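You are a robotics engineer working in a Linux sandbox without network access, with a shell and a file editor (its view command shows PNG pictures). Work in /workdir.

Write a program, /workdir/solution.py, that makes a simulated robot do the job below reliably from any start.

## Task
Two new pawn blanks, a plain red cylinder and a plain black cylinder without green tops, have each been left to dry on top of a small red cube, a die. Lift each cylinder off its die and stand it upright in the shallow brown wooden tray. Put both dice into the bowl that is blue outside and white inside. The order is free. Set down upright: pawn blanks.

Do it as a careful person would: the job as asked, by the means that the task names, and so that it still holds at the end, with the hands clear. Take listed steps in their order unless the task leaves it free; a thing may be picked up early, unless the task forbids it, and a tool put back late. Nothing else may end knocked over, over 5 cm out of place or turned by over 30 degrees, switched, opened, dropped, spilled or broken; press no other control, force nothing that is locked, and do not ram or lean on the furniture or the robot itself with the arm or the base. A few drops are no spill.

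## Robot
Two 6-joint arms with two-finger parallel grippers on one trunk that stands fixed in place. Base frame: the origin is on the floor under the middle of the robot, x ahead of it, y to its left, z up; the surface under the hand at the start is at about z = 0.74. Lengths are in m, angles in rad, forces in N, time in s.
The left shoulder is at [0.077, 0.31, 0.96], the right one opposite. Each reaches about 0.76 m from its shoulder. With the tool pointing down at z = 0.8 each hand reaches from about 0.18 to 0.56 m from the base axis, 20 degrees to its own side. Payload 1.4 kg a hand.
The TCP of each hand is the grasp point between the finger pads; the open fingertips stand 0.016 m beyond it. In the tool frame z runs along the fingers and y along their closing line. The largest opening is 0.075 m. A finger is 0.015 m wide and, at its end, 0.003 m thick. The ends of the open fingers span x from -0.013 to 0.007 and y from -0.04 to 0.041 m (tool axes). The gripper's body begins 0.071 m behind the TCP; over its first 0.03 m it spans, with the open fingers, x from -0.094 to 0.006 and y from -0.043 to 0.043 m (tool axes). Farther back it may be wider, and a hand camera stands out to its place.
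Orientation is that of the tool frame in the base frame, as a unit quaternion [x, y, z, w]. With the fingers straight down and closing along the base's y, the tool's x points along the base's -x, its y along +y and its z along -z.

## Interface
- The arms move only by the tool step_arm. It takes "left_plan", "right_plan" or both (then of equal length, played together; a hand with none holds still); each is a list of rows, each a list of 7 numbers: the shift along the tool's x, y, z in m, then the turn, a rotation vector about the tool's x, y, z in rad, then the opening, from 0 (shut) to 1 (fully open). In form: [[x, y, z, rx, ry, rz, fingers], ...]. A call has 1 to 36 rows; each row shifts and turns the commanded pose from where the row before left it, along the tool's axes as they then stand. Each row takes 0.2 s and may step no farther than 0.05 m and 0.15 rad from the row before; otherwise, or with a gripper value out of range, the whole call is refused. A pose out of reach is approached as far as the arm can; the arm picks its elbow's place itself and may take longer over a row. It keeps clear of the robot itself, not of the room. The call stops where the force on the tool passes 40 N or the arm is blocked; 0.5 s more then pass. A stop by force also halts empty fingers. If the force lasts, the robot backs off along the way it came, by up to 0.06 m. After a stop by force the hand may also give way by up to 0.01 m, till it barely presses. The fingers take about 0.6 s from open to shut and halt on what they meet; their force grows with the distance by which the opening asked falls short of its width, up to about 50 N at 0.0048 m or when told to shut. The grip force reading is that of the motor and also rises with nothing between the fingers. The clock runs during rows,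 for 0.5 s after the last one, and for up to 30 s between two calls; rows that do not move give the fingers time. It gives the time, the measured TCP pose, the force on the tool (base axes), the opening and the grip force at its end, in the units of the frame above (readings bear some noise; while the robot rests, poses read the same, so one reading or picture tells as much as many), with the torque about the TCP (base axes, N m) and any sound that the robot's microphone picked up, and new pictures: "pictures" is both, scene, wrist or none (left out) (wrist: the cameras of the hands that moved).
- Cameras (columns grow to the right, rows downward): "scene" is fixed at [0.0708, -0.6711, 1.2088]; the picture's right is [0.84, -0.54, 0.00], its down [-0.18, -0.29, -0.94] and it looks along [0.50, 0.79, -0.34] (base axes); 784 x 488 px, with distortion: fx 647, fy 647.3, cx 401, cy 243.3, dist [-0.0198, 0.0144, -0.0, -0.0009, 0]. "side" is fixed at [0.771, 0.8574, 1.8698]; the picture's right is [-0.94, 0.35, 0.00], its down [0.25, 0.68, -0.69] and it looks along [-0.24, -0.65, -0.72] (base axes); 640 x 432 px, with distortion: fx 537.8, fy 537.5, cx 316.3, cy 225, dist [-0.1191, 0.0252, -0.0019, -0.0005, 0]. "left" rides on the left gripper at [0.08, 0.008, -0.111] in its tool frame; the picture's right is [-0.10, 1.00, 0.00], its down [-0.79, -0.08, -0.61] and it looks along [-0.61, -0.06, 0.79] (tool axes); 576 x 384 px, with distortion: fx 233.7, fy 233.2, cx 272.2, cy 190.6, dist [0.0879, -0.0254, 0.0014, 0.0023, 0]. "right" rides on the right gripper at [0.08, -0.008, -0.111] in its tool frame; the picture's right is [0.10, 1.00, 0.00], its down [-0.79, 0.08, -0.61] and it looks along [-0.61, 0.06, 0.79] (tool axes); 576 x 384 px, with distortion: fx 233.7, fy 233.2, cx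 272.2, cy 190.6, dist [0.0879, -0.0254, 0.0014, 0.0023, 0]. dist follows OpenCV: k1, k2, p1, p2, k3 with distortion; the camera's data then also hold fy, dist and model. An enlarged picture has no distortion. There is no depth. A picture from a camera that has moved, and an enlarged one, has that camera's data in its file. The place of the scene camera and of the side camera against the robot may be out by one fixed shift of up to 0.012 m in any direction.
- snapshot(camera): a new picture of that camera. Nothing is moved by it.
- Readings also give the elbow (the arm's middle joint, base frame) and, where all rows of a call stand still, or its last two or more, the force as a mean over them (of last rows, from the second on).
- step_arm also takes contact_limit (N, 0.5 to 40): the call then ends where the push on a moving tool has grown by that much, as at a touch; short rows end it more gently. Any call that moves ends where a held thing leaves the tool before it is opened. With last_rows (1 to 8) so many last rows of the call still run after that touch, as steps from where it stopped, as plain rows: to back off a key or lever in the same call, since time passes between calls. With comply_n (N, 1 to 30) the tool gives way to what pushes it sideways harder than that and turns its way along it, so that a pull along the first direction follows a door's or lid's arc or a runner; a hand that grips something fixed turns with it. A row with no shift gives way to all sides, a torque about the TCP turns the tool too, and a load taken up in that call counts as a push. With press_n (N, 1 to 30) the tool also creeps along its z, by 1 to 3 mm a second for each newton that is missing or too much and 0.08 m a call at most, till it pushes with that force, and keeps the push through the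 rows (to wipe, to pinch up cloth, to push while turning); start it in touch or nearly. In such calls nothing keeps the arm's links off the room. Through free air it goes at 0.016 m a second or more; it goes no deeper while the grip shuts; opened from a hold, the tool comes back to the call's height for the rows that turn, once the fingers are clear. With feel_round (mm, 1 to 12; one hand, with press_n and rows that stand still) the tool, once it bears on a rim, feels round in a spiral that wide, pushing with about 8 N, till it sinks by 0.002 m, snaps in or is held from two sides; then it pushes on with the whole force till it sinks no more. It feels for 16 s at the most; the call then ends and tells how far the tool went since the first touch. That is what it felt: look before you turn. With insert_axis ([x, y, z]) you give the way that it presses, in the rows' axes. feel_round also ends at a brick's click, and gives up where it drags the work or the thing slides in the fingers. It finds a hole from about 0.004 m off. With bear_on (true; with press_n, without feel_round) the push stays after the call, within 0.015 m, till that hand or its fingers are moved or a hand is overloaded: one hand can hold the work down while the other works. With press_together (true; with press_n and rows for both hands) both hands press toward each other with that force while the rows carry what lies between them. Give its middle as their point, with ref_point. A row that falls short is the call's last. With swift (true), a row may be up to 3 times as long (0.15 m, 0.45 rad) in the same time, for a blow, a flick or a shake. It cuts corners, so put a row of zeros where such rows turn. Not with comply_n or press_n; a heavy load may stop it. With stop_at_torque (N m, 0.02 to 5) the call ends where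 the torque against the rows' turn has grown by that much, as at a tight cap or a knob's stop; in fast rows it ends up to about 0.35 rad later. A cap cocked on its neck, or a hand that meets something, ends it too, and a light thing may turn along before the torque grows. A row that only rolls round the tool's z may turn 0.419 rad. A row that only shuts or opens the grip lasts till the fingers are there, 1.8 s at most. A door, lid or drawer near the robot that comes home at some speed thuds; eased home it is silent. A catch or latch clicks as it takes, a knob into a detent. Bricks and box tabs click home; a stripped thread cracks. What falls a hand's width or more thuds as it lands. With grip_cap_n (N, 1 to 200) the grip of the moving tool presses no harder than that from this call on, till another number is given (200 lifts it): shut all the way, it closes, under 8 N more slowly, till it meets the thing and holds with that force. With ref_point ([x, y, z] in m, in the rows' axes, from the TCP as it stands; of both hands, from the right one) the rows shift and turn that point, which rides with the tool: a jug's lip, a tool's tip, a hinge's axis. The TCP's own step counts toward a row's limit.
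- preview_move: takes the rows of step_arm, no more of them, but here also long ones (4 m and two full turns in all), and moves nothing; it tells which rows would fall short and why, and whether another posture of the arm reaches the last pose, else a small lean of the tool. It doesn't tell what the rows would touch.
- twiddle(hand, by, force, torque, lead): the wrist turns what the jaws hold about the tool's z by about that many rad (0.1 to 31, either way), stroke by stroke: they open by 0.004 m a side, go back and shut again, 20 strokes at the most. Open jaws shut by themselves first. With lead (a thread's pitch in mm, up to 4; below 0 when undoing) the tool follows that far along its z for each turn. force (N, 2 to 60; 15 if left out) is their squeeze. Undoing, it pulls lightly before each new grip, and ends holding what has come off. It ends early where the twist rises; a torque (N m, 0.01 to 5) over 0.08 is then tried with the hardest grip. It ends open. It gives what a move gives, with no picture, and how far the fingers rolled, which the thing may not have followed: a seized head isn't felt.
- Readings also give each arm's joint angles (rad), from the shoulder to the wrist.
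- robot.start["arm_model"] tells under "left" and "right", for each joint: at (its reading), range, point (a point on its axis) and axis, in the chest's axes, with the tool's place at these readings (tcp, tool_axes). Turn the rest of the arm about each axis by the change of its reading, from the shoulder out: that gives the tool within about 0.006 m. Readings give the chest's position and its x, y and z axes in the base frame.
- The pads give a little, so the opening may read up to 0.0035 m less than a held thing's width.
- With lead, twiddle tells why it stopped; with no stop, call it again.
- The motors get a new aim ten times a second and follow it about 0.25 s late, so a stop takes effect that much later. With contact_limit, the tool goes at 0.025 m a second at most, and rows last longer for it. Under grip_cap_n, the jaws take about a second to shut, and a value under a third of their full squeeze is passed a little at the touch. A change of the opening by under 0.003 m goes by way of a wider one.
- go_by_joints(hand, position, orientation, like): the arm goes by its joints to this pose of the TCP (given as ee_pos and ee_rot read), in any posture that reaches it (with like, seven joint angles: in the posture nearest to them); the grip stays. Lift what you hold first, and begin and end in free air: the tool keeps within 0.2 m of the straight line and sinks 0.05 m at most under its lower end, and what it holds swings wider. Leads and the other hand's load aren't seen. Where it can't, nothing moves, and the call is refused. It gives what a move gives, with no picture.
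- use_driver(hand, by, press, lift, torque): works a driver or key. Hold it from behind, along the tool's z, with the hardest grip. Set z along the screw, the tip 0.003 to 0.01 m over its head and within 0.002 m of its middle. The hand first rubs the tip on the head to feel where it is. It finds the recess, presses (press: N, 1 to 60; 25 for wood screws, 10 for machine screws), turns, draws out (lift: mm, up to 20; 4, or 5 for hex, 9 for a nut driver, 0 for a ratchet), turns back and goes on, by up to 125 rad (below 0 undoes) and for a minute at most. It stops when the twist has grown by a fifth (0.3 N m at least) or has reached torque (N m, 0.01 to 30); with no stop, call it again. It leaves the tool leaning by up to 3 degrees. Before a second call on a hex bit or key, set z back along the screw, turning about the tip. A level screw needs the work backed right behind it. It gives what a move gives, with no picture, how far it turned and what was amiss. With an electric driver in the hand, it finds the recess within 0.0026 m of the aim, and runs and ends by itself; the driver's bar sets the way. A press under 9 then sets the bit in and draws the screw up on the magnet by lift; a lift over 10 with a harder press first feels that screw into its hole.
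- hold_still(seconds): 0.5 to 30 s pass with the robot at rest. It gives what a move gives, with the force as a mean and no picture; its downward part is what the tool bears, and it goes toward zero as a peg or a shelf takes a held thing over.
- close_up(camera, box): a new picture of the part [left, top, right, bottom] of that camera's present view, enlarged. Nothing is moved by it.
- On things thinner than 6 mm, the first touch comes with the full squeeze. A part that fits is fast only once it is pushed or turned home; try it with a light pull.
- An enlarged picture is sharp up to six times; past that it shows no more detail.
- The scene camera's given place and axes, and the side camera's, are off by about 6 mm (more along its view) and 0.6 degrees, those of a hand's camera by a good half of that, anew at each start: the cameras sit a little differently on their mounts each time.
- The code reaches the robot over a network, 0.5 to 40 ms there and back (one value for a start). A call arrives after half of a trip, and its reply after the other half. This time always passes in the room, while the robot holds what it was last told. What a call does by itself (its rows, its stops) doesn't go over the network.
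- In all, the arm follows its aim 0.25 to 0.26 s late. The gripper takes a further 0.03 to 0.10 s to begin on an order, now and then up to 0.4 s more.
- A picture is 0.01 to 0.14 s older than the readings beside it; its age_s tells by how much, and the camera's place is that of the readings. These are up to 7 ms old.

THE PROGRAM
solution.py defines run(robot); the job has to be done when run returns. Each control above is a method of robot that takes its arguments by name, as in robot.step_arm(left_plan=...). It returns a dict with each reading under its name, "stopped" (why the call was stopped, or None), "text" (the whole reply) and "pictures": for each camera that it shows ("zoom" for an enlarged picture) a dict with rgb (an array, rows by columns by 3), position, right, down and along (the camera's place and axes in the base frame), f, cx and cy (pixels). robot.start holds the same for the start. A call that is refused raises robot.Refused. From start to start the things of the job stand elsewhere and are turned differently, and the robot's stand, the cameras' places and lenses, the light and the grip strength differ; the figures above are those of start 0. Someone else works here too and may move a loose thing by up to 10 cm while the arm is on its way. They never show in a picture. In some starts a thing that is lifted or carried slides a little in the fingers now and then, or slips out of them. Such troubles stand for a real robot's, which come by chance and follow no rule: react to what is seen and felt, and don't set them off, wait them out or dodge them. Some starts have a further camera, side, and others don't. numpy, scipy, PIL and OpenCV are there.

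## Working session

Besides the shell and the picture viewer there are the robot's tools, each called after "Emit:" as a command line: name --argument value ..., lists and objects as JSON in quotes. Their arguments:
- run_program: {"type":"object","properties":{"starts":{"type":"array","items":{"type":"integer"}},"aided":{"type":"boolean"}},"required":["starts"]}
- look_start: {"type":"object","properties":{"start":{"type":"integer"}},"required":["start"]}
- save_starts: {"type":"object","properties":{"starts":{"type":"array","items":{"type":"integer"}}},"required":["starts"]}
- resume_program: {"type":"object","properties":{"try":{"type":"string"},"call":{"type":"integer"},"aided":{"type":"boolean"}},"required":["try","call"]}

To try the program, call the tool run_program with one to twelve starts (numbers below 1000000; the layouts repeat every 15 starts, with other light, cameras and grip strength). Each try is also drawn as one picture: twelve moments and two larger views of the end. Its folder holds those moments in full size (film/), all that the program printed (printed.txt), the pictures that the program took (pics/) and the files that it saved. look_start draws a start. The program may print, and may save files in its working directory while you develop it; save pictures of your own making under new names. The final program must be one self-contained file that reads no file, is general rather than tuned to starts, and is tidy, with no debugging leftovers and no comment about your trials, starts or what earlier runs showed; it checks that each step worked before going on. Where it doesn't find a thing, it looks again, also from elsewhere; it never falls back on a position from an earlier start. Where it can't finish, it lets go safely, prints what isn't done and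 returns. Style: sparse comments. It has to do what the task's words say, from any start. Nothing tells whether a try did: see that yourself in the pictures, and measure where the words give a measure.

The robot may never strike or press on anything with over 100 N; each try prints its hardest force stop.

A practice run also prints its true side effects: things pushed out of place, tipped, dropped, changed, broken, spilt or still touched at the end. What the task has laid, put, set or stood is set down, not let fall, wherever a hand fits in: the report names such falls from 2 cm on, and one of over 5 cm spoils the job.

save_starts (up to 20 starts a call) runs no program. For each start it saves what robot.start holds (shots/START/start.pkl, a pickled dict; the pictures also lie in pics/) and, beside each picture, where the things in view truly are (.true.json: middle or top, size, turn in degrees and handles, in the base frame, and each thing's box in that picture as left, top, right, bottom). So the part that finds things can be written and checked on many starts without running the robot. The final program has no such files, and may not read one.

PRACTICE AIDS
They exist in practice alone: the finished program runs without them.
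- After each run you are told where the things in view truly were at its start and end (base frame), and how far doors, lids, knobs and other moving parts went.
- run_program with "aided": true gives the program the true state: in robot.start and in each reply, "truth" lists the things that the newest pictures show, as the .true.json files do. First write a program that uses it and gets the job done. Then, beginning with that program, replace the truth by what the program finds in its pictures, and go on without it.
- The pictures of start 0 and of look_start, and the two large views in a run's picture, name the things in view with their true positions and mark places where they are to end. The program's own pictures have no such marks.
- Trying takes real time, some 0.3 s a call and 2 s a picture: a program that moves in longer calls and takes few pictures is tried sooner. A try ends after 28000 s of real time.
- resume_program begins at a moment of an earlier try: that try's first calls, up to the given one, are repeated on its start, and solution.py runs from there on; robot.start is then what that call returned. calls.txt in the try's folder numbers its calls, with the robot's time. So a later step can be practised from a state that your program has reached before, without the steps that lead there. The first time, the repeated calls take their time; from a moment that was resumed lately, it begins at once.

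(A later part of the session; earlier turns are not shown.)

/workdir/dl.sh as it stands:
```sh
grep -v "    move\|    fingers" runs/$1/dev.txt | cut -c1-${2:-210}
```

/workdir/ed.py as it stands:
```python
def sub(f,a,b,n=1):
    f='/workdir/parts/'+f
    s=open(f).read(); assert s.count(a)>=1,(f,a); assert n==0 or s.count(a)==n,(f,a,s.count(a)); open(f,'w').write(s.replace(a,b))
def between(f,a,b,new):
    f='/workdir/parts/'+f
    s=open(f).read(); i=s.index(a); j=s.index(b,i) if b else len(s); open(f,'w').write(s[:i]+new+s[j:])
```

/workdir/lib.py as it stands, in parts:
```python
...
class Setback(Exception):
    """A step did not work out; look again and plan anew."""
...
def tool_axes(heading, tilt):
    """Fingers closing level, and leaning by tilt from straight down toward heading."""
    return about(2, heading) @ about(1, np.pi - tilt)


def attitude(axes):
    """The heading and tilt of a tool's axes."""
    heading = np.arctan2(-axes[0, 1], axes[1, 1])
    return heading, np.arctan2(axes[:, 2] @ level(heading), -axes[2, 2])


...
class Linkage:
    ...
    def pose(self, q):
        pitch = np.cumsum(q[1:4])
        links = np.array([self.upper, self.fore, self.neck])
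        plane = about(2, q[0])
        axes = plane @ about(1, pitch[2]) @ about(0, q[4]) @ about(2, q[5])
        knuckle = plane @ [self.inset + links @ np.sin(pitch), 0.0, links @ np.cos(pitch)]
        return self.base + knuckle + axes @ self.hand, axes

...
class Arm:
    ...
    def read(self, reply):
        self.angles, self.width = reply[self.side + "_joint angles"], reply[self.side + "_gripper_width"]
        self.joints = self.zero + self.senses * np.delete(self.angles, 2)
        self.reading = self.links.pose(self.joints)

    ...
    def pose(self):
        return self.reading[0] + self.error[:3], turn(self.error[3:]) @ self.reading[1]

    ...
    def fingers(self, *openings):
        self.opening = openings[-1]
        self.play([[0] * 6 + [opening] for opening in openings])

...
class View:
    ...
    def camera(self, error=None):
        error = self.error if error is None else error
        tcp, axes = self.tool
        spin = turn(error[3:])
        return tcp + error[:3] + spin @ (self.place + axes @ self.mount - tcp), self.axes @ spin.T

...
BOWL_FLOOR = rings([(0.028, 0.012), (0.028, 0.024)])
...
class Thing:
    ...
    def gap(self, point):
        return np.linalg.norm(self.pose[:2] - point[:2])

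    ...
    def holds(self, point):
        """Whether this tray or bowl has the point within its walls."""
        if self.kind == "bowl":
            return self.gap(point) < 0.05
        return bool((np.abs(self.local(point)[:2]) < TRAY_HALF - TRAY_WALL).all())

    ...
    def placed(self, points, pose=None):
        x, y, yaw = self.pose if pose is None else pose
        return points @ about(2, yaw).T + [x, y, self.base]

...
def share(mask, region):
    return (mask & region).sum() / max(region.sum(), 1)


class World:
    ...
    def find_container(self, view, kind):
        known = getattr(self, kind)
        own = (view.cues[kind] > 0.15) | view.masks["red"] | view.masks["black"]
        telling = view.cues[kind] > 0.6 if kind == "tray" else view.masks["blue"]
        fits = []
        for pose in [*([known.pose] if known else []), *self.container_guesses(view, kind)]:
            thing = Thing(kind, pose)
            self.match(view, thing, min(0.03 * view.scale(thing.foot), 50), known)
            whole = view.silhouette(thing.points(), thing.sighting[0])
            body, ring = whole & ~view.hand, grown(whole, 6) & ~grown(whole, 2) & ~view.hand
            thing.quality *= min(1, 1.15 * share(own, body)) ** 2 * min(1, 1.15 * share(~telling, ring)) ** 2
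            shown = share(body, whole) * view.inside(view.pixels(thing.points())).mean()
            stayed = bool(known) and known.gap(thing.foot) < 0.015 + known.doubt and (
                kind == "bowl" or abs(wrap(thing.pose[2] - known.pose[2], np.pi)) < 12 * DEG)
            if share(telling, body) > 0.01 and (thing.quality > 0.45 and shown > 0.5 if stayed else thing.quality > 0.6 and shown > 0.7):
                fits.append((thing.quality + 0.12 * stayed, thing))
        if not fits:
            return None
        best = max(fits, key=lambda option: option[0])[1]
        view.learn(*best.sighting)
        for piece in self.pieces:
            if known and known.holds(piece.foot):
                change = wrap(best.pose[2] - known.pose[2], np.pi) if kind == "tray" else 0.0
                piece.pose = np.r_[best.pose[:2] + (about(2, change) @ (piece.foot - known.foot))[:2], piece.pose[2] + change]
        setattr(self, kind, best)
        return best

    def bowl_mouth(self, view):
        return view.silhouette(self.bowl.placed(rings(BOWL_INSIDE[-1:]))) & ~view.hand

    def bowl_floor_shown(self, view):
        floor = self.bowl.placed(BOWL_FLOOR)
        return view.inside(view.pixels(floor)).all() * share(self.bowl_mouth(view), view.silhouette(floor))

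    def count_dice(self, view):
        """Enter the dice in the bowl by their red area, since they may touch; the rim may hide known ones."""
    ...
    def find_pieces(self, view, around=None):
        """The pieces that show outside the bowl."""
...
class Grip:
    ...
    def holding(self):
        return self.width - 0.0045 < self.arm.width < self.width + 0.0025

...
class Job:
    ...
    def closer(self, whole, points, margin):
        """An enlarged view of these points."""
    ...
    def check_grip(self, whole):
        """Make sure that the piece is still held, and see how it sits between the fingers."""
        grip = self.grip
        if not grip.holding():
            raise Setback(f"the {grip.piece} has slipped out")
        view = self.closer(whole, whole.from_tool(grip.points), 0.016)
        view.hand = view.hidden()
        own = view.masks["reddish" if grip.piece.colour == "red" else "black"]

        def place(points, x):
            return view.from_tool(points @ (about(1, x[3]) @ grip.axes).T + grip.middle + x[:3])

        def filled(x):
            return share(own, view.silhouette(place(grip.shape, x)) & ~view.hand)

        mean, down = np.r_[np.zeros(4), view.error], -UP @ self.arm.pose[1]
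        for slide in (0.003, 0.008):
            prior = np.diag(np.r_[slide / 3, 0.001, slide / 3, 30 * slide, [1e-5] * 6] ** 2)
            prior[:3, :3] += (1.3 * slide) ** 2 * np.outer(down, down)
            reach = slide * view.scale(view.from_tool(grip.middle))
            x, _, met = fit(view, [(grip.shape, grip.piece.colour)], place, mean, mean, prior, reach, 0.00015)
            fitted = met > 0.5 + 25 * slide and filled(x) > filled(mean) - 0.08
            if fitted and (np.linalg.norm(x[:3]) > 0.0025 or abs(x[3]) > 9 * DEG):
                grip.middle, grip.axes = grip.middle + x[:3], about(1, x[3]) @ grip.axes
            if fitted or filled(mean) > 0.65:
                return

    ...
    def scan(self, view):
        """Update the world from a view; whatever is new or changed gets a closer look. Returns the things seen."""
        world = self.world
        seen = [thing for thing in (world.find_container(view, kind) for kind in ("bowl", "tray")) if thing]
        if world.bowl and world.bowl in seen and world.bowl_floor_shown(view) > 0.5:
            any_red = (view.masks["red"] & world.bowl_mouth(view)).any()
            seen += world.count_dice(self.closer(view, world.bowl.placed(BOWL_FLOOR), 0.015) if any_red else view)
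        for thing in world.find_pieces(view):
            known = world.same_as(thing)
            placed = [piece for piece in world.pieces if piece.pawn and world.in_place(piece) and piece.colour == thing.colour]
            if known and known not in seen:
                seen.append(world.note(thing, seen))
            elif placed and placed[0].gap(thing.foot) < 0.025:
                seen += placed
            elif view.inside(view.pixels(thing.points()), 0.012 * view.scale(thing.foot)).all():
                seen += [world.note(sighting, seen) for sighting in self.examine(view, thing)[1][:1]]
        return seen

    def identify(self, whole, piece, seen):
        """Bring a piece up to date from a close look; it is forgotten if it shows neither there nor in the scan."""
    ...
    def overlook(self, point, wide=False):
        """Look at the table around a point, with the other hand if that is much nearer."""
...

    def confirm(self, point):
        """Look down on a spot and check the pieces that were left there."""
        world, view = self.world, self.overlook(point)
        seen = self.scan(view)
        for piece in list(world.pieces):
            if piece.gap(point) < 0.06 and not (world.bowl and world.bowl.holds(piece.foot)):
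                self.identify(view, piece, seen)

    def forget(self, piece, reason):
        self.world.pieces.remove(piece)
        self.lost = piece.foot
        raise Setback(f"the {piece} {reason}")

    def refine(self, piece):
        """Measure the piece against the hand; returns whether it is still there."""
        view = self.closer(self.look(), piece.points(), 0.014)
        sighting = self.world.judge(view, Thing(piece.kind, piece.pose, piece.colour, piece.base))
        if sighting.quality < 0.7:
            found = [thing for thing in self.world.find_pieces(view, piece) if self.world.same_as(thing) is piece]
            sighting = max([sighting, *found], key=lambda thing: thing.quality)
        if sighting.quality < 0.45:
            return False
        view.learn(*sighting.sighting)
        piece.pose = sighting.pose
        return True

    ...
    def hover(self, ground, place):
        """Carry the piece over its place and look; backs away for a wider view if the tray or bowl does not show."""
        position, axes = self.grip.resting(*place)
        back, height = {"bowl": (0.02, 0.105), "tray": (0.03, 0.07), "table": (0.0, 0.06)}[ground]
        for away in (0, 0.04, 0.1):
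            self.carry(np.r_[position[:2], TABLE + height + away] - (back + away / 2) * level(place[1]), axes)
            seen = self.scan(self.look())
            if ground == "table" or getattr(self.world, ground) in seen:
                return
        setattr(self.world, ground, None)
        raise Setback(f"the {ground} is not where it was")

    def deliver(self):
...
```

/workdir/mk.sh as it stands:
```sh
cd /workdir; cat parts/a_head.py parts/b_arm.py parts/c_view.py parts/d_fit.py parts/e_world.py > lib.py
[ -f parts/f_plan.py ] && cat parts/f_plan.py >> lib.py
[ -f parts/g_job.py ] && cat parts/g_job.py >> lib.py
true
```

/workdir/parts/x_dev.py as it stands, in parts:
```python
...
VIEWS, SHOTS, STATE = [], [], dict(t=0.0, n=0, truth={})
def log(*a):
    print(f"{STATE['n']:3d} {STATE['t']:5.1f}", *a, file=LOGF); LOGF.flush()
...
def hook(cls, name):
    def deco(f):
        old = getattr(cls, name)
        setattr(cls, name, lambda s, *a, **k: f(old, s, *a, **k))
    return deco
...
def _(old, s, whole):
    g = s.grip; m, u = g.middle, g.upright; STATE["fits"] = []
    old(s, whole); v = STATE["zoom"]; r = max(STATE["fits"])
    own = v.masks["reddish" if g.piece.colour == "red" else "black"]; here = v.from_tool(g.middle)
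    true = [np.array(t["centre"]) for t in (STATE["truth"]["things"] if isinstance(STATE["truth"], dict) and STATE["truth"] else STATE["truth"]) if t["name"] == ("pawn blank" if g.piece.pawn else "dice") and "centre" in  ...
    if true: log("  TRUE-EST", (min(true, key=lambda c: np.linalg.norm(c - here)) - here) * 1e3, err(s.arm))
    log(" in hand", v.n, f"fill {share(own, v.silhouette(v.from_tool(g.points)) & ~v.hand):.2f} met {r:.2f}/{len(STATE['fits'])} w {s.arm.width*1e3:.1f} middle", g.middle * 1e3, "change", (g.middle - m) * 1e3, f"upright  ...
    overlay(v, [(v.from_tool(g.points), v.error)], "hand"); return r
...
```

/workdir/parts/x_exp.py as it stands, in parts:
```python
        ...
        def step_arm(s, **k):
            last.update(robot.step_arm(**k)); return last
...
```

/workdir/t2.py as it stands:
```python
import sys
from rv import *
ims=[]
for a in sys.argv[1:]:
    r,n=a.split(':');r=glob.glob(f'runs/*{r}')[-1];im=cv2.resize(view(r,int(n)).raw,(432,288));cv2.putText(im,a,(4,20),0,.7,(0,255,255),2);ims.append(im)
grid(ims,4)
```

```bash
cd /workdir && python3 t2.py start52:89 start52:91 start52:92 start52:95 start54:87 start54:90 start54:94 start57:128 start56:93 start56:96 start56:100 start59:106; sh dl.sh 014_start59 170 | awk '$1>=96 && $1<=116'
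```

```text
100  89.1 scan 100 right tray(534,51,107)q0.95 standing-r(548,20,1)q0.98 standing-b(529,82,-10)q0.97 die(429,47,0)q0.81 d[-0.9 -0.6  2.9] w[ 2.7 -3.7 -0.9]
100  89.1 GRASP die(429,47,0)q0.81 4.2 ('right', 0, 30, 0.046) 0.4s
102  92.5 scan 102 right bowl(561,-161,1)q0.72 tray(534,49,107)q0.95 standing-b(529,79,5)q0.98 die(430,45,2)q0.79 d[-2.5  2.8  1.1] w[ 3.9 -1.5 -1.0]
103  92.5  examine 103 die(430,45,2)q0.79 -> die(430,46,90)q0.83
103  92.5 GRASP die(430,46,90)q0.83 4.2 ('right', 0, 30, 0.046) 0.1s
106  94.8  refine 106 False die(430,46,90)q0.83 q0.00/1 change [-1.2  1.2  1.7] d[-2.5  2.1  2.6] w[ 3.6 -0.8 -1.1]
106  94.8 SETBACK the die is not where it was
109  98.4 scan 109 right tray(534,48,107)q0.94 standing-r(548,17,5)q0.89 standing-b(530,79,-1)q0.85 d[-1.6  1.4  5.1] w[ 4.2 -0.8 -0.6]
112 100.4  count 112 1 0.73
112 100.4 scan 111 right bowl(561,-162,1)q0.97 tray(533,47,107)q0.89 die(571,-159,0)q0.00 standing-r(548,16,-2)q0.95 standing-b(529,78,-6)q0.87 d[-1.0  2.2  2.3] w[ 4.5 -
115 103.0  examine 115 die(402,143,-4)q0.73 -> die(403,142,86)q0.86
115 103.0 scan 114 right tray(534,48,106)q0.95 standing-b(529,79,-3)q0.99 standing-r(548,17,-0)q0.97 die(403,142,86)q0.86 d[-0.8 -0.6  5.4] w[ 4.5 -1.3 -0.4]
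115 103.0 GRASP die(403,142,86)q0.86 4.7 ('right', 86, 30, 0.046) 0.5s
```

View /workdir/v/a.png

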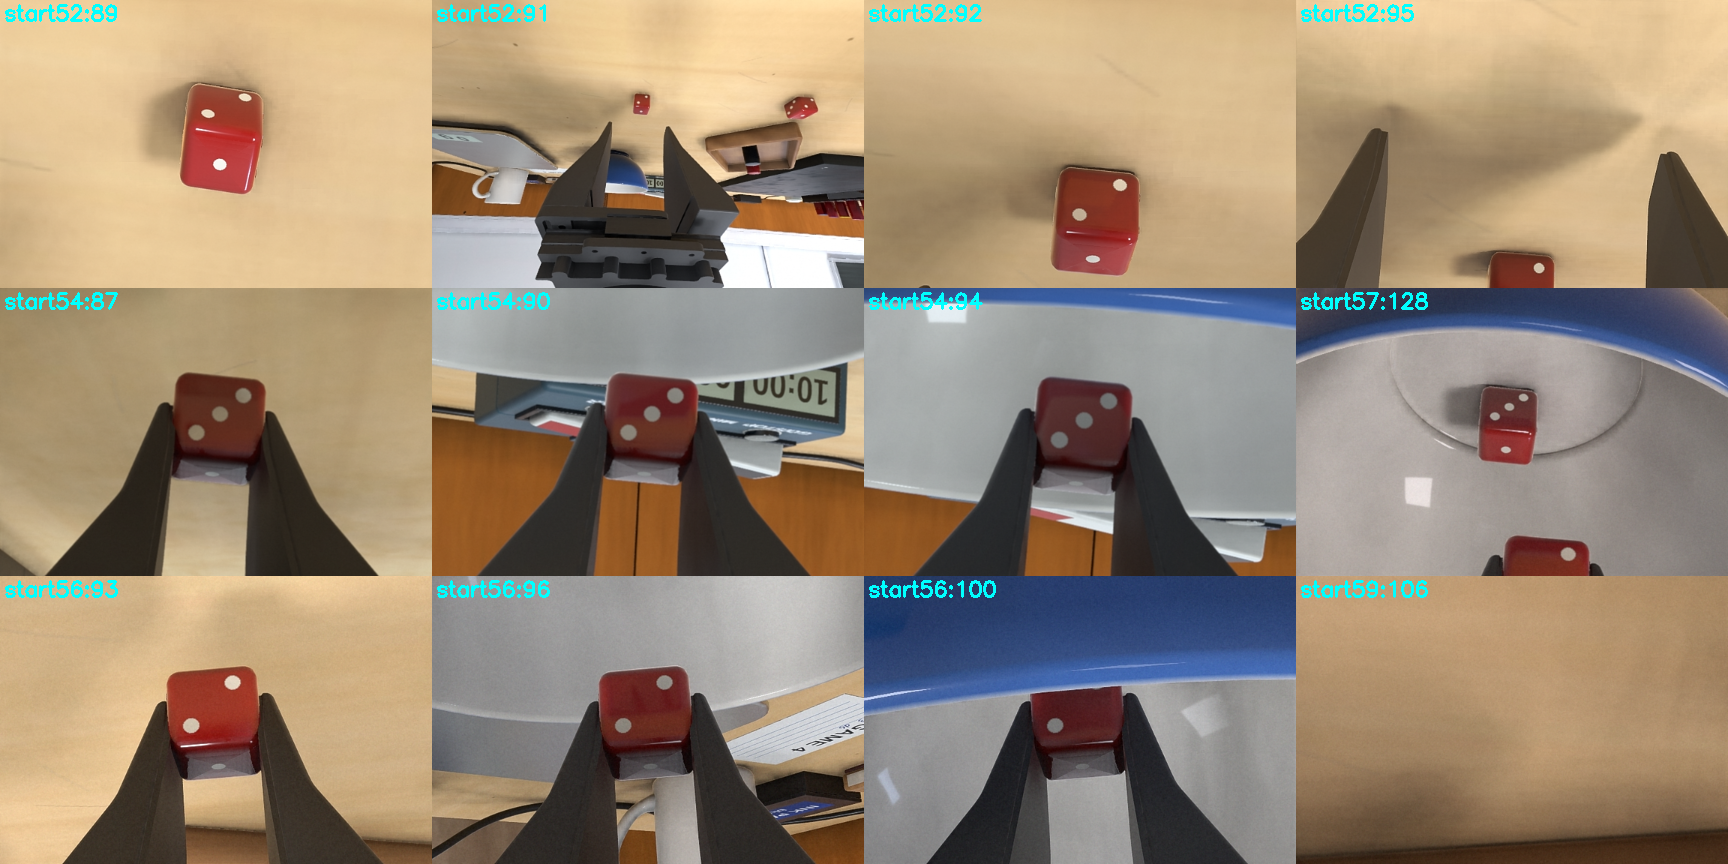

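```bash
cd /workdir && cp -r parts parts_old3 && cat > /tmp/e.py <<'EOF'
import sys; sys.path.insert(0,'/workdir')
from ed import *
sub('e_world.py','''            if share(telling, body) > 0.01 and (thing.quality > 0.45 and shown > 0.5 if stayed else thing.quality > 0.6 and shown > 0.7):
''','''            sure = thing.quality > 0.6 and shown > 0.7
            if (sure and stayed) or share(telling, body) > 0.01 and (sure or stayed and thing.quality > 0.45 and shown > 0.5):
''')
sub('g_job.py','''        """Make sure that the piece is still held, and see how it sits between the fingers."""
        grip = self.grip
        if not grip.holding():
            raise Setback(f"the {grip.piece} has slipped out")
''','''        """Make sure that the piece is still held, and see whether a pawn blank has slid between the fingers."""
        grip = self.grip
        if not grip.holding():
            raise Setback(f"the {grip.piece} has slipped out")
        if not grip.piece.pawn:
            return
''')
between('g_job.py','''        world = self.world
        seen = [thing for thing in (world.find_container''','        for thing in world.find_pieces(view):','''        world, here = self.world, view.camera()[0]
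        tray_first = world.tray and world.bowl and world.bowl.gap(here) < world.tray.gap(here)
        seen = []
        for kind in ("tray", "bowl") if tray_first else ("bowl", "tray"):
            if container := world.find_container(view, kind):
                seen.append(container)
                if kind == "bowl" and world.bowl_floor_shown(view) > 0.5:
                    any_red = (view.masks["red"] & world.bowl_mouth(view)).any()
                    seen += world.count_dice(self.closer(view, container.placed(BOWL_FLOOR), 0.015) if any_red else view)
''')
between('g_job.py','''    def confirm(self, point):''','    def refine(self, piece):','''    def confirm(self, point):
        """Look down on a spot and check the pieces that were left there."""
        world, view = self.world, self.overlook(point)
        seen = self.scan(view)
        for container in (world.tray, world.bowl):
            if container.holds(point) and container not in seen:
                self.forget(container, "is not where it was")
        for piece in list(world.pieces):
            if piece.gap(point) < 0.06 and not world.bowl.holds(piece.foot):
                self.identify(view, piece, seen)

    def forget(self, thing, reason):
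        """Drop a thing and its contents from the world, so that they are searched for."""
        world = self.world
        world.pieces = [piece for piece in world.pieces if piece is not thing and (thing.small or not thing.holds(piece.foot))]
        if not thing.small:
            setattr(world, thing.kind, None)
        self.lost = thing.foot
        raise Setback(f"the {thing} {reason}")

''')
sub('g_job.py','''        setattr(self.world, ground, None)
        raise Setback(f"the {ground} is not where it was")
''','''        self.forget(getattr(self.world, ground), "is not where it was")
''')
sub('x_dev.py','''    old(s, whole); v = STATE["zoom"]; r = max(STATE["fits"])
''','''    old(s, whole)
    if not g.piece.pawn: return
    v = STATE["zoom"]; r = max(STATE["fits"])
''')
EOF
python3 /tmp/e.py && sh mk.sh && cat > parts/x_fault.py <<'EOF'


# ---- fault injection: let go of the piece at a chosen point ----
FAULTS = {}
def fault_for(robot):
    t = robot.start["truth"]; t = t["things"] if isinstance(t, dict) else t
    return t
def spill(J, tag):
    a = J.arm; log("FAULT", tag, a.pose[0] * 1e3)
    a.robot.step_arm(**{a.side + "_plan": [[0] * 6 + [0.45]] * 3})
    a.read(a.robot.step_arm(**{a.side + "_plan": [[0] * 6 + [0.0]] * 1}))
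    raise Setback("injected drop")
@hook(Job, "carry")
def _(old, J, position, axes):
    key = str(J.grip.piece); n = STATE[key] = STATE.get(key, 0) + 1
    for f in PLAN:
        if f[0] == key and f[1] == n:
            part = f[2]; a = J.arm
            if part > 0:
                h, t = np.array(attitude(a.pose[1])) * (1 - part) + part * np.array(attitude(axes))
                old(J, a.pose[0] * (1 - part) + part * position, tool_axes(h, t))
            spill(J, f)
    old(J, position, axes)
EOF
(cat lib.py parts/x_dev.py parts/x_fault.py; echo 'PLAN = [("red pawn blank", 1, 0.5), ("die", 1, 0.5)]') > solution.py; python3 -c "import lib"
```

```text
(no output)
```

Emit:
run_program --starts '[60,61,63,66]' --aided true

```text
start 60: the program ran to its end; ended at 220 s after 238 calls; force stops 0; side effects: none; picture: runs/015_start60/film.png
truly, at the start (base frame, m): pawn blank middle [0.43, 0.05, 0.771], turned -90.0 degrees; piece tray top [0.586, 0.088, 0.745], turned 41.0 degrees; pawn blank middle [0.43, -0.1, 0.771], turned -90.0 degrees; dice middle [0.43, 0.05, 0.748], turned -90.0 degrees; bowl middle [0.623, -0.167, 0.774], turned 15.0 degrees; dice middle [0.43, -0.1, 0.748], turned -90.0 degrees; kitchen scale tare button middle [0.559, -0.41, 0.759], slid to -0.0 (shut 0.0, open 0.002); chess rook middle [0.655, 0.498, 0.795], turned -91.0 degrees; chess pawn middle [0.654, 0.529, 0.793], turned -98.0 degrees
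truly, at the end (base frame, m): pawn blank middle [0.504, 0.075, 0.777], turned -76.0 degrees; piece tray top [0.586, 0.088, 0.745], turned 41.0 degrees; pawn blank middle [0.616, 0.106, 0.76], turned -47.0 degrees; dice middle [0.605, -0.172, 0.756], turned -165.0 degrees; bowl middle [0.623, -0.167, 0.774], turned 15.0 degrees; dice middle [0.63, -0.166, 0.756], turned -75.0 degrees; work light switch middle [0.542, -0.54, 0.769], turned to 10.0 degrees (shut -10.0, open 10.0); kitchen scale tare button middle [0.559, -0.41, 0.759], slid to -0.0 (shut 0.0, open 0.002); adapter plug middle [0.62, -0.54, 0.788], turned 90.0 degrees; chess rook middle [0.655, 0.498, 0.795], turned -91.0 degrees; chess pawn middle [0.654, 0.529, 0.793], turned -98.0 degrees; chess knight middle [0.682, 0.497, 0.798], turned -60.0 degrees; chess pawn middle [0.678, 0.528, 0.793], turned -140.0 degrees; kitchen scale middle [0.645, -0.355, 0.749], turned -90.0 degrees
truly, parts that move: kitchen scale tare button slides from 0 (shut) to 2 (open) mm: -0 at the start, -0 to -0 on the way, -0 at the end; work light switch turns from -10 (shut) to 10 (open) degrees: 10 at the start, 10 to 10 on the way, 10 at the end; clock start key slides from 0 (shut) to 2 (open) mm: -0 at the start, -0 to -0 on the way, -0 at the end; clock minutes key slides from 0 (shut) to 2 (open) mm: -0 at the start, -0 to -0 on the way, -0 at the end; clock clear key slides from 0 (shut) to 2 (open) mm: -0 at the start, -0 to -0 on the way, -0 at the end; clock rocker turns from -6 (shut) to 6 (open) degrees: 6 at the start, 6 to 6 on the way, 6 at the end; clock battery lid turns from 0 (shut) to 110 (open) degrees: -0 at the start, -0 to -0 on the way, -0 at the end; top desk pedestal drawer slides from 0 (shut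) to 455 (open) mm: 0 at the start, 0 to 0 on the way, 0 at the end
Trying again: injected drop.
Trying again: injected drop.
Trying again: the red pawn blank is not where it was.
Trying again: the red pawn blank cannot be taken where it is.
Trying again: the red pawn blank is not where it was.
Trying again: the red pawn blank is not where it was.
Trying again: the red pawn blank is not where it was.
Trying again: the red pawn blank is not where it was.
Trying again: the red pawn blank is not where it was.
Both pawn blanks stand in the tray and both dice lie in the bowl.

start 61: the program ran to its end; ended at 162 s after 188 calls; force stops 0; side effects: none; picture: runs/015_start61/film.png
truly, at the start (base frame, m): pawn blank middle [0.38, 0.1, 0.771], turned -90.0 degrees; piece tray top [0.518, 0.158, 0.745], turned 137.0 degrees; pawn blank middle [0.38, -0.05, 0.771], turned -90.0 degrees; dice middle [0.38, 0.1, 0.748], turned -90.0 degrees; bowl middle [0.51, -0.065, 0.774], turned -8.0 degrees; dice middle [0.38, -0.05, 0.748], turned -90.0 degrees; piece tray middle [0.518, 0.158, 0.751], turned 137.0 degrees; kitchen scale tare button middle [0.509, -0.36, 0.759], slid to -0.0 (shut 0.0, open 0.002)
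truly, at the end (base frame, m): pawn blank middle [0.542, 0.136, 0.76], turned -153.0 degrees; piece tray top [0.518, 0.158, 0.745], turned 137.0 degrees; pawn blank middle [0.499, 0.177, 0.76], turned -72.0 degrees; dice middle [0.515, -0.071, 0.756], turned -134.0 degrees; bowl middle [0.51, -0.065, 0.774], turned -8.0 degrees; dice middle [0.497, -0.052, 0.756], turned -129.0 degrees; work light switch middle [0.492, -0.49, 0.769], turned to 10.0 degrees (shut -10.0, open 10.0); kitchen scale tare button middle [0.509, -0.36, 0.759], slid to -0.0 (shut 0.0, open 0.002); adapter plug middle [0.57, -0.49, 0.788], turned 90.0 degrees; chess rook middle [0.605, 0.548, 0.795], turned -91.0 degrees; chess pawn middle [0.604, 0.579, 0.793], turned -98.0 degrees; chess knight middle [0.632, 0.547, 0.798], turned -60.0 degrees; chess pawn middle [0.628, 0.578, 0.793], turned -140.0 degrees; kitchen scale middle [0.595, -0.305, 0.749], turned -90.0 degrees; chess bishop middle [0.657, 0.55, 0.798], turned -4.0 degrees; chess pawn middle [0.657, 0.579, 0.793], turned -35.0 degrees
truly, parts that move: kitchen scale tare button slides from 0 (shut) to 2 (open) mm: -0 at the start, -0 to -0 on the way, -0 at the end; work light switch turns from -10 (shut) to 10 (open) degrees: 10 at the start, 10 to 10 on the way, 10 at the end; clock start key slides from 0 (shut) to 2 (open) mm: -0 at the start, -0 to -0 on the way, -0 at the end; clock minutes key slides from 0 (shut) to 2 (open) mm: -0 at the start, -0 to -0 on the way, -0 at the end; clock clear key slides from 0 (shut) to 2 (open) mm: -0 at the start, -0 to -0 on the way, -0 at the end; clock rocker turns from -6 (shut) to 6 (open) degrees: 6 at the start, 6 to 6 on the way, 6 at the end; clock battery lid turns from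 0 (shut) to 110 (open) degrees: -0 at the start, -0 to -0 on the way, -0 at the end
Trying again: injected drop.
Trying again: injected drop.
Both pawn blanks stand in the tray and both dice lie in the bowl.

start 63: the program ran to its end; ended at 258 s after 257 calls; force stops 0; side effects: blank red tipped; picture: runs/015_start63/film.png
truly, at the start (base frame, m): pawn blank middle [0.43, 0.05, 0.771], turned -90.0 degrees; piece tray top [0.623, 0.118, 0.745], turned -173.0 degrees; pawn blank middle [0.43, -0.1, 0.771], turned -90.0 degrees; dice middle [0.43, 0.05, 0.748], turned -90.0 degrees; bowl middle [0.576, -0.149, 0.774], turned 59.0 degrees; dice middle [0.43, -0.1, 0.748], turned -90.0 degrees; piece tray middle [0.623, 0.118, 0.751], turned -173.0 degrees
truly, at the end (base frame, m): pawn blank middle [0.662, 0.122, 0.76], turned 8.0 degrees; piece tray top [0.623, 0.118, 0.745], turned -173.0 degrees; pawn blank middle [0.598, 0.113, 0.76], turned -47.0 degrees; dice middle [0.553, -0.159, 0.756], turned -72.0 degrees; bowl middle [0.576, -0.149, 0.774], turned 59.0 degrees; dice middle [0.578, -0.148, 0.756], turned -72.0 degrees; work light switch middle [0.542, -0.54, 0.769], turned to 10.0 degrees (shut -10.0, open 10.0); kitchen scale tare button middle [0.559, -0.41, 0.759], slid to -0.0 (shut 0.0, open 0.002); adapter plug middle [0.62, -0.54, 0.788], turned 90.0 degrees; kitchen scale middle [0.645, -0.355, 0.749], turned -90.0 degrees
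truly, parts that move: work light switch turns from -10 (shut) to 10 (open) degrees: 10 at the start, 10 to 10 on the way, 10 at the end; kitchen scale tare button slides from 0 (shut) to 2 (open) mm: -0 at the start, -0 to -0 on the way, -0 at the end; clock start key slides from 0 (shut) to 2 (open) mm: -0 at the start, -0 to -0 on the way, -0 at the end; clock minutes key slides from 0 (shut) to 2 (open) mm: -0 at the start, -0 to -0 on the way, -0 at the end; clock clear key slides from 0 (shut) to 2 (open) mm: -0 at the start, -0 to -0 on the way, -0 at the end; clock rocker turns from -6 (shut) to 6 (open) degrees: 6 at the start, 6 to 6 on the way, 6 at the end; clock battery lid turns from 0 (shut) to 110 (open) degrees: -0 at the start, -0 to -0 on the way, -0 at the end
Trying again: injected drop.
Trying again: injected drop.
Both pawn blanks stand in the tray and both dice lie in the bowl.

start 66: the program ran to its end; ended at 175 s after 154 calls; force stops 0; side effects: none; picture: runs/015_start66/film.png
truly, at the start (base frame, m): pawn blank middle [0.48, 0.1, 0.771], turned -90.0 degrees; piece tray top [0.731, 0.132, 0.745], turned 91.0 degrees; pawn blank middle [0.48, -0.05, 0.771], turned -90.0 degrees; dice middle [0.48, 0.1, 0.748], turned -90.0 degrees; bowl middle [0.649, -0.081, 0.774], turned -173.0 degrees; dice middle [0.48, -0.05, 0.748], turned -90.0 degrees; kitchen scale tare button middle [0.609, -0.36, 0.759], slid to -0.0 (shut 0.0, open 0.002)
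truly, at the end (base frame, m): pawn blank middle [0.317, 0.156, 0.755], turned -112.0 degrees; piece tray top [0.731, 0.132, 0.745], turned 91.0 degrees; pawn blank middle [0.48, -0.05, 0.771], turned -90.0 degrees; dice middle [0.48, 0.1, 0.748], turned -90.0 degrees; bowl middle [0.649, -0.081, 0.774], turned -173.0 degrees; dice middle [0.48, -0.05, 0.748], turned -90.0 degrees; work light switch middle [0.592, -0.49, 0.769], turned to 10.0 degrees (shut -10.0, open 10.0); adapter plug middle [0.67, -0.49, 0.788], turned 90.0 degrees
truly, parts that move: kitchen scale tare button slides from 0 (shut) to 2 (open) mm: -0 at the start, -0 to -0 on the way, -0 at the end; work light switch turns from -10 (shut) to 10 (open) degrees: 10 at the start, 10 to 10 on the way, 10 at the end; clock start key slides from 0 (shut) to 2 (open) mm: -0 at the start, -0 to -0 on the way, -0 at the end; clock minutes key slides from 0 (shut) to 2 (open) mm: -0 at the start, -0 to -0 on the way, -0 at the end; clock clear key slides from 0 (shut) to 2 (open) mm: -0 at the start, -0 to -0 on the way, -0 at the end; clock rocker turns from -6 (shut) to 6 (open) degrees: 6 at the start, 6 to 6 on the way, 6 at the end; clock battery lid turns from 0 (shut) to 110 (open) degrees: -0 at the start, -0 to -0 on the way, -0 at the end
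Trying again: injected drop.
Trying again: the red pawn blank did not come down on its place.
Trying again: the red pawn blank did not come down on its place.
Trying again: the red pawn blank did not come down on its place.
Trying again: the left arm stopped short (out of reach).
Trying again: the left arm stopped short (out of reach).
Trying again: the left arm stopped short (out of reach).
Trying again: the left arm stopped short (out of reach).
Trying again: the left arm stopped short (out of reach).
Trying again: the left arm stopped short (out of reach).
Trying again: the red pawn blank is not where it was.
Not done: a black pawn blank is not in its place; a die is not in its place; no red pawn blank was found.
```

```bash
cd /workdir && cut -c1-190 runs/015_start66/dev.txt | sed -n '/FAULT/,$p' | grep -v "examine\|anchor moved" | head -90
```

```text
 28  24.0 FAULT ('red pawn blank', 1, 0.5) [581.4 137.2 808.7]
 30  26.6 SETBACK injected drop
 31  27.3     fingers 0 w 0.0 moved [0.0 0.0 0.0]
 32  28.2     fingers 0.032 w 31.9 moved [0.0 0.0 0.0]
 33  29.5     move l 1 to [580.8 136.4 865.0] [-18.5  47.5] off [-0.4  1.3 -2.1] F [ 1.0  0.0 -2.8]
 34  31.2     move l 6 to [521.7 147.0 926.9] [-17.4  14.0] off [-1.2  1.0 -0.4] F [ 3.6 -1.3  2.0]
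 36  31.2 scan 35 left tray(729,140,93)q0.90 lying-r(549,150,158)q0.88 stacked-b(483,-48,7)q0.83 die(480,103,1)q0.82 d[-0.8  1.2  4.7] w[-1.3 -0.3  0.8]
 36  31.2 GRASP lying-r(549,150,158)q0.88 18.1 ('left', -22, 48, 0.046) 5.1s
 37  38.3     move l 4 to [528.9 150.3 865.0] [-21.6  20.0] off [ 0.6 -1.8 -0.1] F [ 6.4 -3.3 -0.1]
 38  38.3 scan 38 left tray(730,141,93)q0.90 lying-r(550,151,159)q0.94 stacked-b(485,-49,7)q0.86 die(480,101,2)q0.82 d[-1.0  0.5  3.8] w[-1.3 -0.5  0.6]
 39  38.3 GRASP lying-r(550,151,159)q0.93 18.1 ('left', -21, 48, 0.046) 4.9s
 40  46.0     move l 5 to [537.7 155.9 798.7] [-21.5  48.0] off [-0.7  1.0  0.2] F [-2.7  0.7  2.2]
 42  46.0  refine 42 True lying-r(549,151,159)q0.93 q0.91/1 change [-0.9 -0.9 -4.0] d[-0.0  0.7  2.9] w[-1.3 -1.1  0.6]
 43  47.6     move l 2 to [537.5 155.3 764.7] [-21.5  48.0] off [-0.8  0.6  0.9] F [0.4 1.7 2.0]
 45  47.6  refine 45 True lying-r(549,150,158)q0.93 q0.78/1 change [-0.7 -1.5 -0.6] d[0.4 1.2 3.6] w[-1.4 -1.1  0.5]
 46  48.4     move l 1 to [536.7 154.5 759.7] [-21.5  48.0] off [-0.9  0.6 -1.6] F [0.2 1.2 2.5]
 47  50.1     fingers 0 w 17.0 moved [ 0.4 -0.8  0.4]
 48  51.7     move l 2 to [536.2 154.3 788.5] [-21.5  48.0] off [-1.8  1.4 -3.0] F [ 1.1 -1.7 -1.3]
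 50  51.7   TRUE-EST [ 1.4 -2.5 -0.2] d[0.4 1.2 3.4] w[-1.3 -1.1  0.5]
 50  51.7  in hand 50 fill 0.88 met 0.71/1 w 17.0 middle [-2.7 -0.0 16.4] change [0.0 0.0 0.0] upright -42.3 change 0.0
 50  51.7 DELIVER 14.0 table standing (array([320.0, 160.0, 740.0]), -48, -36) 0.2s
 51  55.0     move l 12 to [325.0 154.4 800.0] [-48.3 -35.2] off [ 2.8  0.6 -2.0] F [0.1 0.4 0.4]
 53  55.0   TRUE-EST [ -3.5  -2.4 -12.0] d[0.1 0.3 0.9] w[-1.0 -0.8  0.4]
 53  55.0  in hand 53 fill 0.79 met 0.42/1 w 17.0 middle [-2.7 -0.0 16.4] change [0.0 0.0 0.0] upright -42.3 change 0.0
 53  55.0 scan 52 left d[0.1 0.3 0.9] w[-1.0 -0.8  0.4]
 53  55.0 DELIVER 14.0 table standing (array([320.0, 160.0, 740.0]), -48, -36) 0.2s
 54  56.3     move l 2 to [325.0 154.4 796.3] [-48.3 -36.3] off [-0.1  0.9 -1.6] F [ 5.1 -2.7 -1.6]
 55  57.0     move l 1 to [325.0 154.4 796.3] [-48.3 -36.3] off [ 0.8  0.6 -2.2] F [ 4.0 -2.4 -0.9]
 57  57.0   TRUE-EST [ -3.5  -1.9 -11.9] d[0.1 0.3 0.9] w[-1.0 -0.8  0.4]
 57  57.0  in hand 57 fill 0.81 met 0.43/1 w 17.0 middle [-2.7 -0.0 16.4] change [0.0 0.0 0.0] upright -42.3 change 0.0
 58  58.4     move l 2 to [325.0 154.4 778.3] [-48.3 -36.3] off [0.2 0.7 3.4] F [-3.2  1.8  5.0]
 60  61.3     press moved [-0.5  0.4  0.7] F [-0.5  1.7  4.3]
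 62  64.1     press moved [0.4 0.5 0.3] F [-3.7  3.9  4.9]
 62  64.1 SETBACK the red pawn blank did not come down on its place
 63  64.8     fingers 0 w 17.0 moved [0.0 0.0 0.0]
 65  64.8   TRUE-EST [ -4.7  -2.0 -11.1] d[0.1 0.3 0.9] w[-1.0 -0.8  0.4]
 65  64.8  in hand 65 fill 0.81 met 0.46/1 w 17.0 middle [-2.7 -0.0 16.4] change [0.0 0.0 0.0] upright -42.3 change 0.0
 65  64.8 DELIVER 14.0 table standing (array([320.0, 160.0, 740.0]), -48, -36) 0.2s
 66  66.1     move l 2 to [325.0 154.4 800.0] [-48.3 -35.2] off [ 0.1 -0.9 -0.2] F [ 7.8 -4.6 -3.0]
 68  66.1   TRUE-EST [ -3.3  -1.6 -11.4] d[0.1 0.3 0.8] w[-1.0 -0.8  0.4]
 68  66.1  in hand 68 fill 0.78 met 0.45/1 w 17.0 middle [-2.7 -0.0 16.4] change [0.0 0.0 0.0] upright -42.3 change 0.0
 68  66.1 scan 67 left d[0.1 0.3 0.8] w[-1.0 -0.8  0.4]
 68  66.1 DELIVER 14.0 table standing (array([320.0, 160.0, 740.0]), -48, -36) 0.3s
 69  67.4     move l 2 to [325.0 154.4 796.3] [-48.3 -36.3] off [ 1.4 -1.2 -0.6] F [-5.8  4.2  1.8]
 70  68.1     move l 1 to [325.0 154.4 796.3] [-48.3 -36.3] off [-0.2 -0.1 -1.8] F [-1.3  1.7 -0.5]
 72  68.1   TRUE-EST [ -3.8  -2.4 -11.3] d[0.1 0.3 0.8] w[-1.0 -0.8  0.4]
 72  68.1  in hand 72 fill 0.81 met 0.47/1 w 17.0 middle [-2.7 -0.0 16.4] change [0.0 0.0 0.0] upright -42.3 change 0.0
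 73  69.5     move l 2 to [325.0 154.4 778.3] [-48.3 -36.3] off [ 0.9 -1.0  3.9] F [-5.3  4.8  4.5]
 75  72.4     press moved [-0.3  1.3  0.3] F [-3.0  1.6  4.0]
 77  75.2     press moved [ 0.1 -0.9  0.1] F [-3.8  2.8  4.7]
 77  75.2 SETBACK the red pawn blank did not come down on its place
 78  75.9     fingers 0 w 17.0 moved [0.0 0.0 0.0]
 80  75.9   TRUE-EST [ -3.9  -2.1 -11.1] d[0.1 0.3 0.8] w[-1.0 -0.8  0.4]
 80  75.9  in hand 80 fill 0.81 met 0.51/1 w 17.0 middle [-2.7 -0.0 16.4] change [0.0 0.0 0.0] upright -42.3 change 0.0
 80  75.9 DELIVER 14.0 table standing (array([320.0, 160.0, 740.0]), -48, -36) 0.3s
 81  77.2     move l 2 to [325.0 154.4 800.0] [-48.3 -35.2] off [-1.6  1.3 -2.1] F [ 6.9 -4.0 -2.5]
 83  77.2   TRUE-EST [ -4.0  -2.6 -11.6] d[0.1 0.3 0.7] w[-1.0 -0.8  0.4]
 83  77.2  in hand 83 fill 0.78 met 0.44/1 w 17.0 middle [-2.7 -0.0 16.4] change [0.0 0.0 0.0] upright -42.3 change 0.0
 83  77.2 scan 82 left d[0.1 0.3 0.7] w[-1.0 -0.8  0.4]
 83  77.2 DELIVER 14.0 table standing (array([320.0, 160.0, 740.0]), -48, -36) 0.3s
 84  78.5     move l 2 to [325.0 154.4 796.3] [-48.3 -36.3] off [-1.6 -0.1 -0.2] F [-2.1  3.3  1.7]
 85  79.2     move l 1 to [325.0 154.4 796.3] [-48.3 -36.3] off [-0.5  1.4 -1.8] F [ 0.2 -0.2 -0.6]
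 87  79.2   TRUE-EST [ -4.2  -2.7 -11.3] d[0.1 0.2 0.7] w[-1.0 -0.8  0.4]
 87  79.2  in hand 87 fill 0.81 met 0.43/1 w 17.0 middle [-2.7 -0.0 16.4] change [0.0 0.0 0.0] upright -42.3 change 0.0
 88  80.4     move l 2 to [325.0 154.4 778.3] [-48.3 -36.3] off [-1.2 -0.3  3.5] F [-4.3  3.4  3.1]
 90  83.3     press moved [ 0.1 -0.1  0.6] F [-5.4  3.5  5.4]
 92  86.1     press moved [-0.6  0.4  0.2] F [-5.6  4.9  5.0]
 92  86.1 SETBACK the red pawn blank did not come down on its place
 93  86.8     fingers 0 w 17.0 moved [-0.1  0.1 -0.3]
 95  86.8   TRUE-EST [ -3.6  -2.6 -10.9] d[0.1 0.2 0.7] w[-1.0 -0.8  0.4]
 95  86.8  in hand 95 fill 0.82 met 0.48/1 w 17.0 middle [-2.7 -0.0 16.4] change [0.0 0.0 0.0] upright -42.3 change 0.0
 95  86.8 DELIVER 14.0 table standing (array([320.0, 160.0, 740.0]), -48, -36) 0.3s
 96  88.1     move l 2 to [325.0 154.4 800.0] [-48.3 -35.2] off [-0.7  1.1 -0.3] F [ 4.2 -3.6 -1.3]
 98  88.1   TRUE-EST [ -4.5  -3.1 -11.2] d[0.1 0.2 0.6] w[-1.0 -0.8  0.4]
 98  88.1  in hand 98 fill 0.78 met 0.43/1 w 17.0 middle [-2.7 -0.0 16.4] change [0.0 0.0 0.0] upright -42.3 change 0.0
 98  88.1 scan 97 left d[0.1 0.2 0.6] w[-1.0 -0.8  0.4]
 98  88.1 DELIVER 14.0 table standing (array([320.0, 160.0, 740.0]), -48, -36) 0.3s
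 99  89.4     move l 2 to [325.0 154.4 796.3] [-48.3 -36.3] off [-1.0 -0.2 -0.5] F [-6.9  5.7  1.9]
100  90.1     move l 1 to [325.0 154.4 796.3] [-48.3 -36.3] off [ 0.7 -0.0 -0.3] F [-6.3  4.7  2.8]
102  90.1   TRUE-EST [ -3.8  -3.0 -11.0] d[0.1 0.2 0.6] w[-1.0 -0.8  0.4]
102  90.1  in hand 102 fill 0.81 met 0.48/1 w 17.0 middle [-2.7 -0.0 16.4] change [0.0 0.0 0.0] upright -42.3 change 0.0
103  91.4     move l 2 to [325.0 154.4 778.3] [-48.3 -36.3] off [ 0.1 -0.2  3.6] F [-1.6  1.3  3.3]
105  94.2     press moved [ 0.1 -0.1  0.6] F [-5.2  2.9  6.6]
107  97.1     press moved [-0.6  0.4 -0.2] F [-4.5  3.4  4.2]
107  97.1  touch rel. expected [-0.4  0.1 12.0] d[0.1 0.2 0.6] w[-1.0 -0.8  0.4]
108  98.4     fingers 0.032 w 32.5 moved [0.0 0.0 0.0]
109  99.7     move l 1 to [324.6 154.5 822.3] [-48.3 -33.2] off [-2.7  1.0 -0.8] F [ 6.8 -5.1 -1.9]
110 100.8     move l 1 to [321.9 155.5 865.0] [-48.2 -27.8] off [-2.2  0.2  0.6] F [ 7.4 -6.3 -1.8]
111 103.3     move l 6 to [289.8 167.6 933.9] [-28.3   5.0] off [-0.7 -0.0  0.0] F [ 4.4 -4.1  1.1]
112 103.3 scan 112 left standing-r(320,161,-1)q0.98 stacked-b(485,-47,78)q0.81 d[0.0 0.1 0.3] w[-0.8 -0.7  0.3]
```

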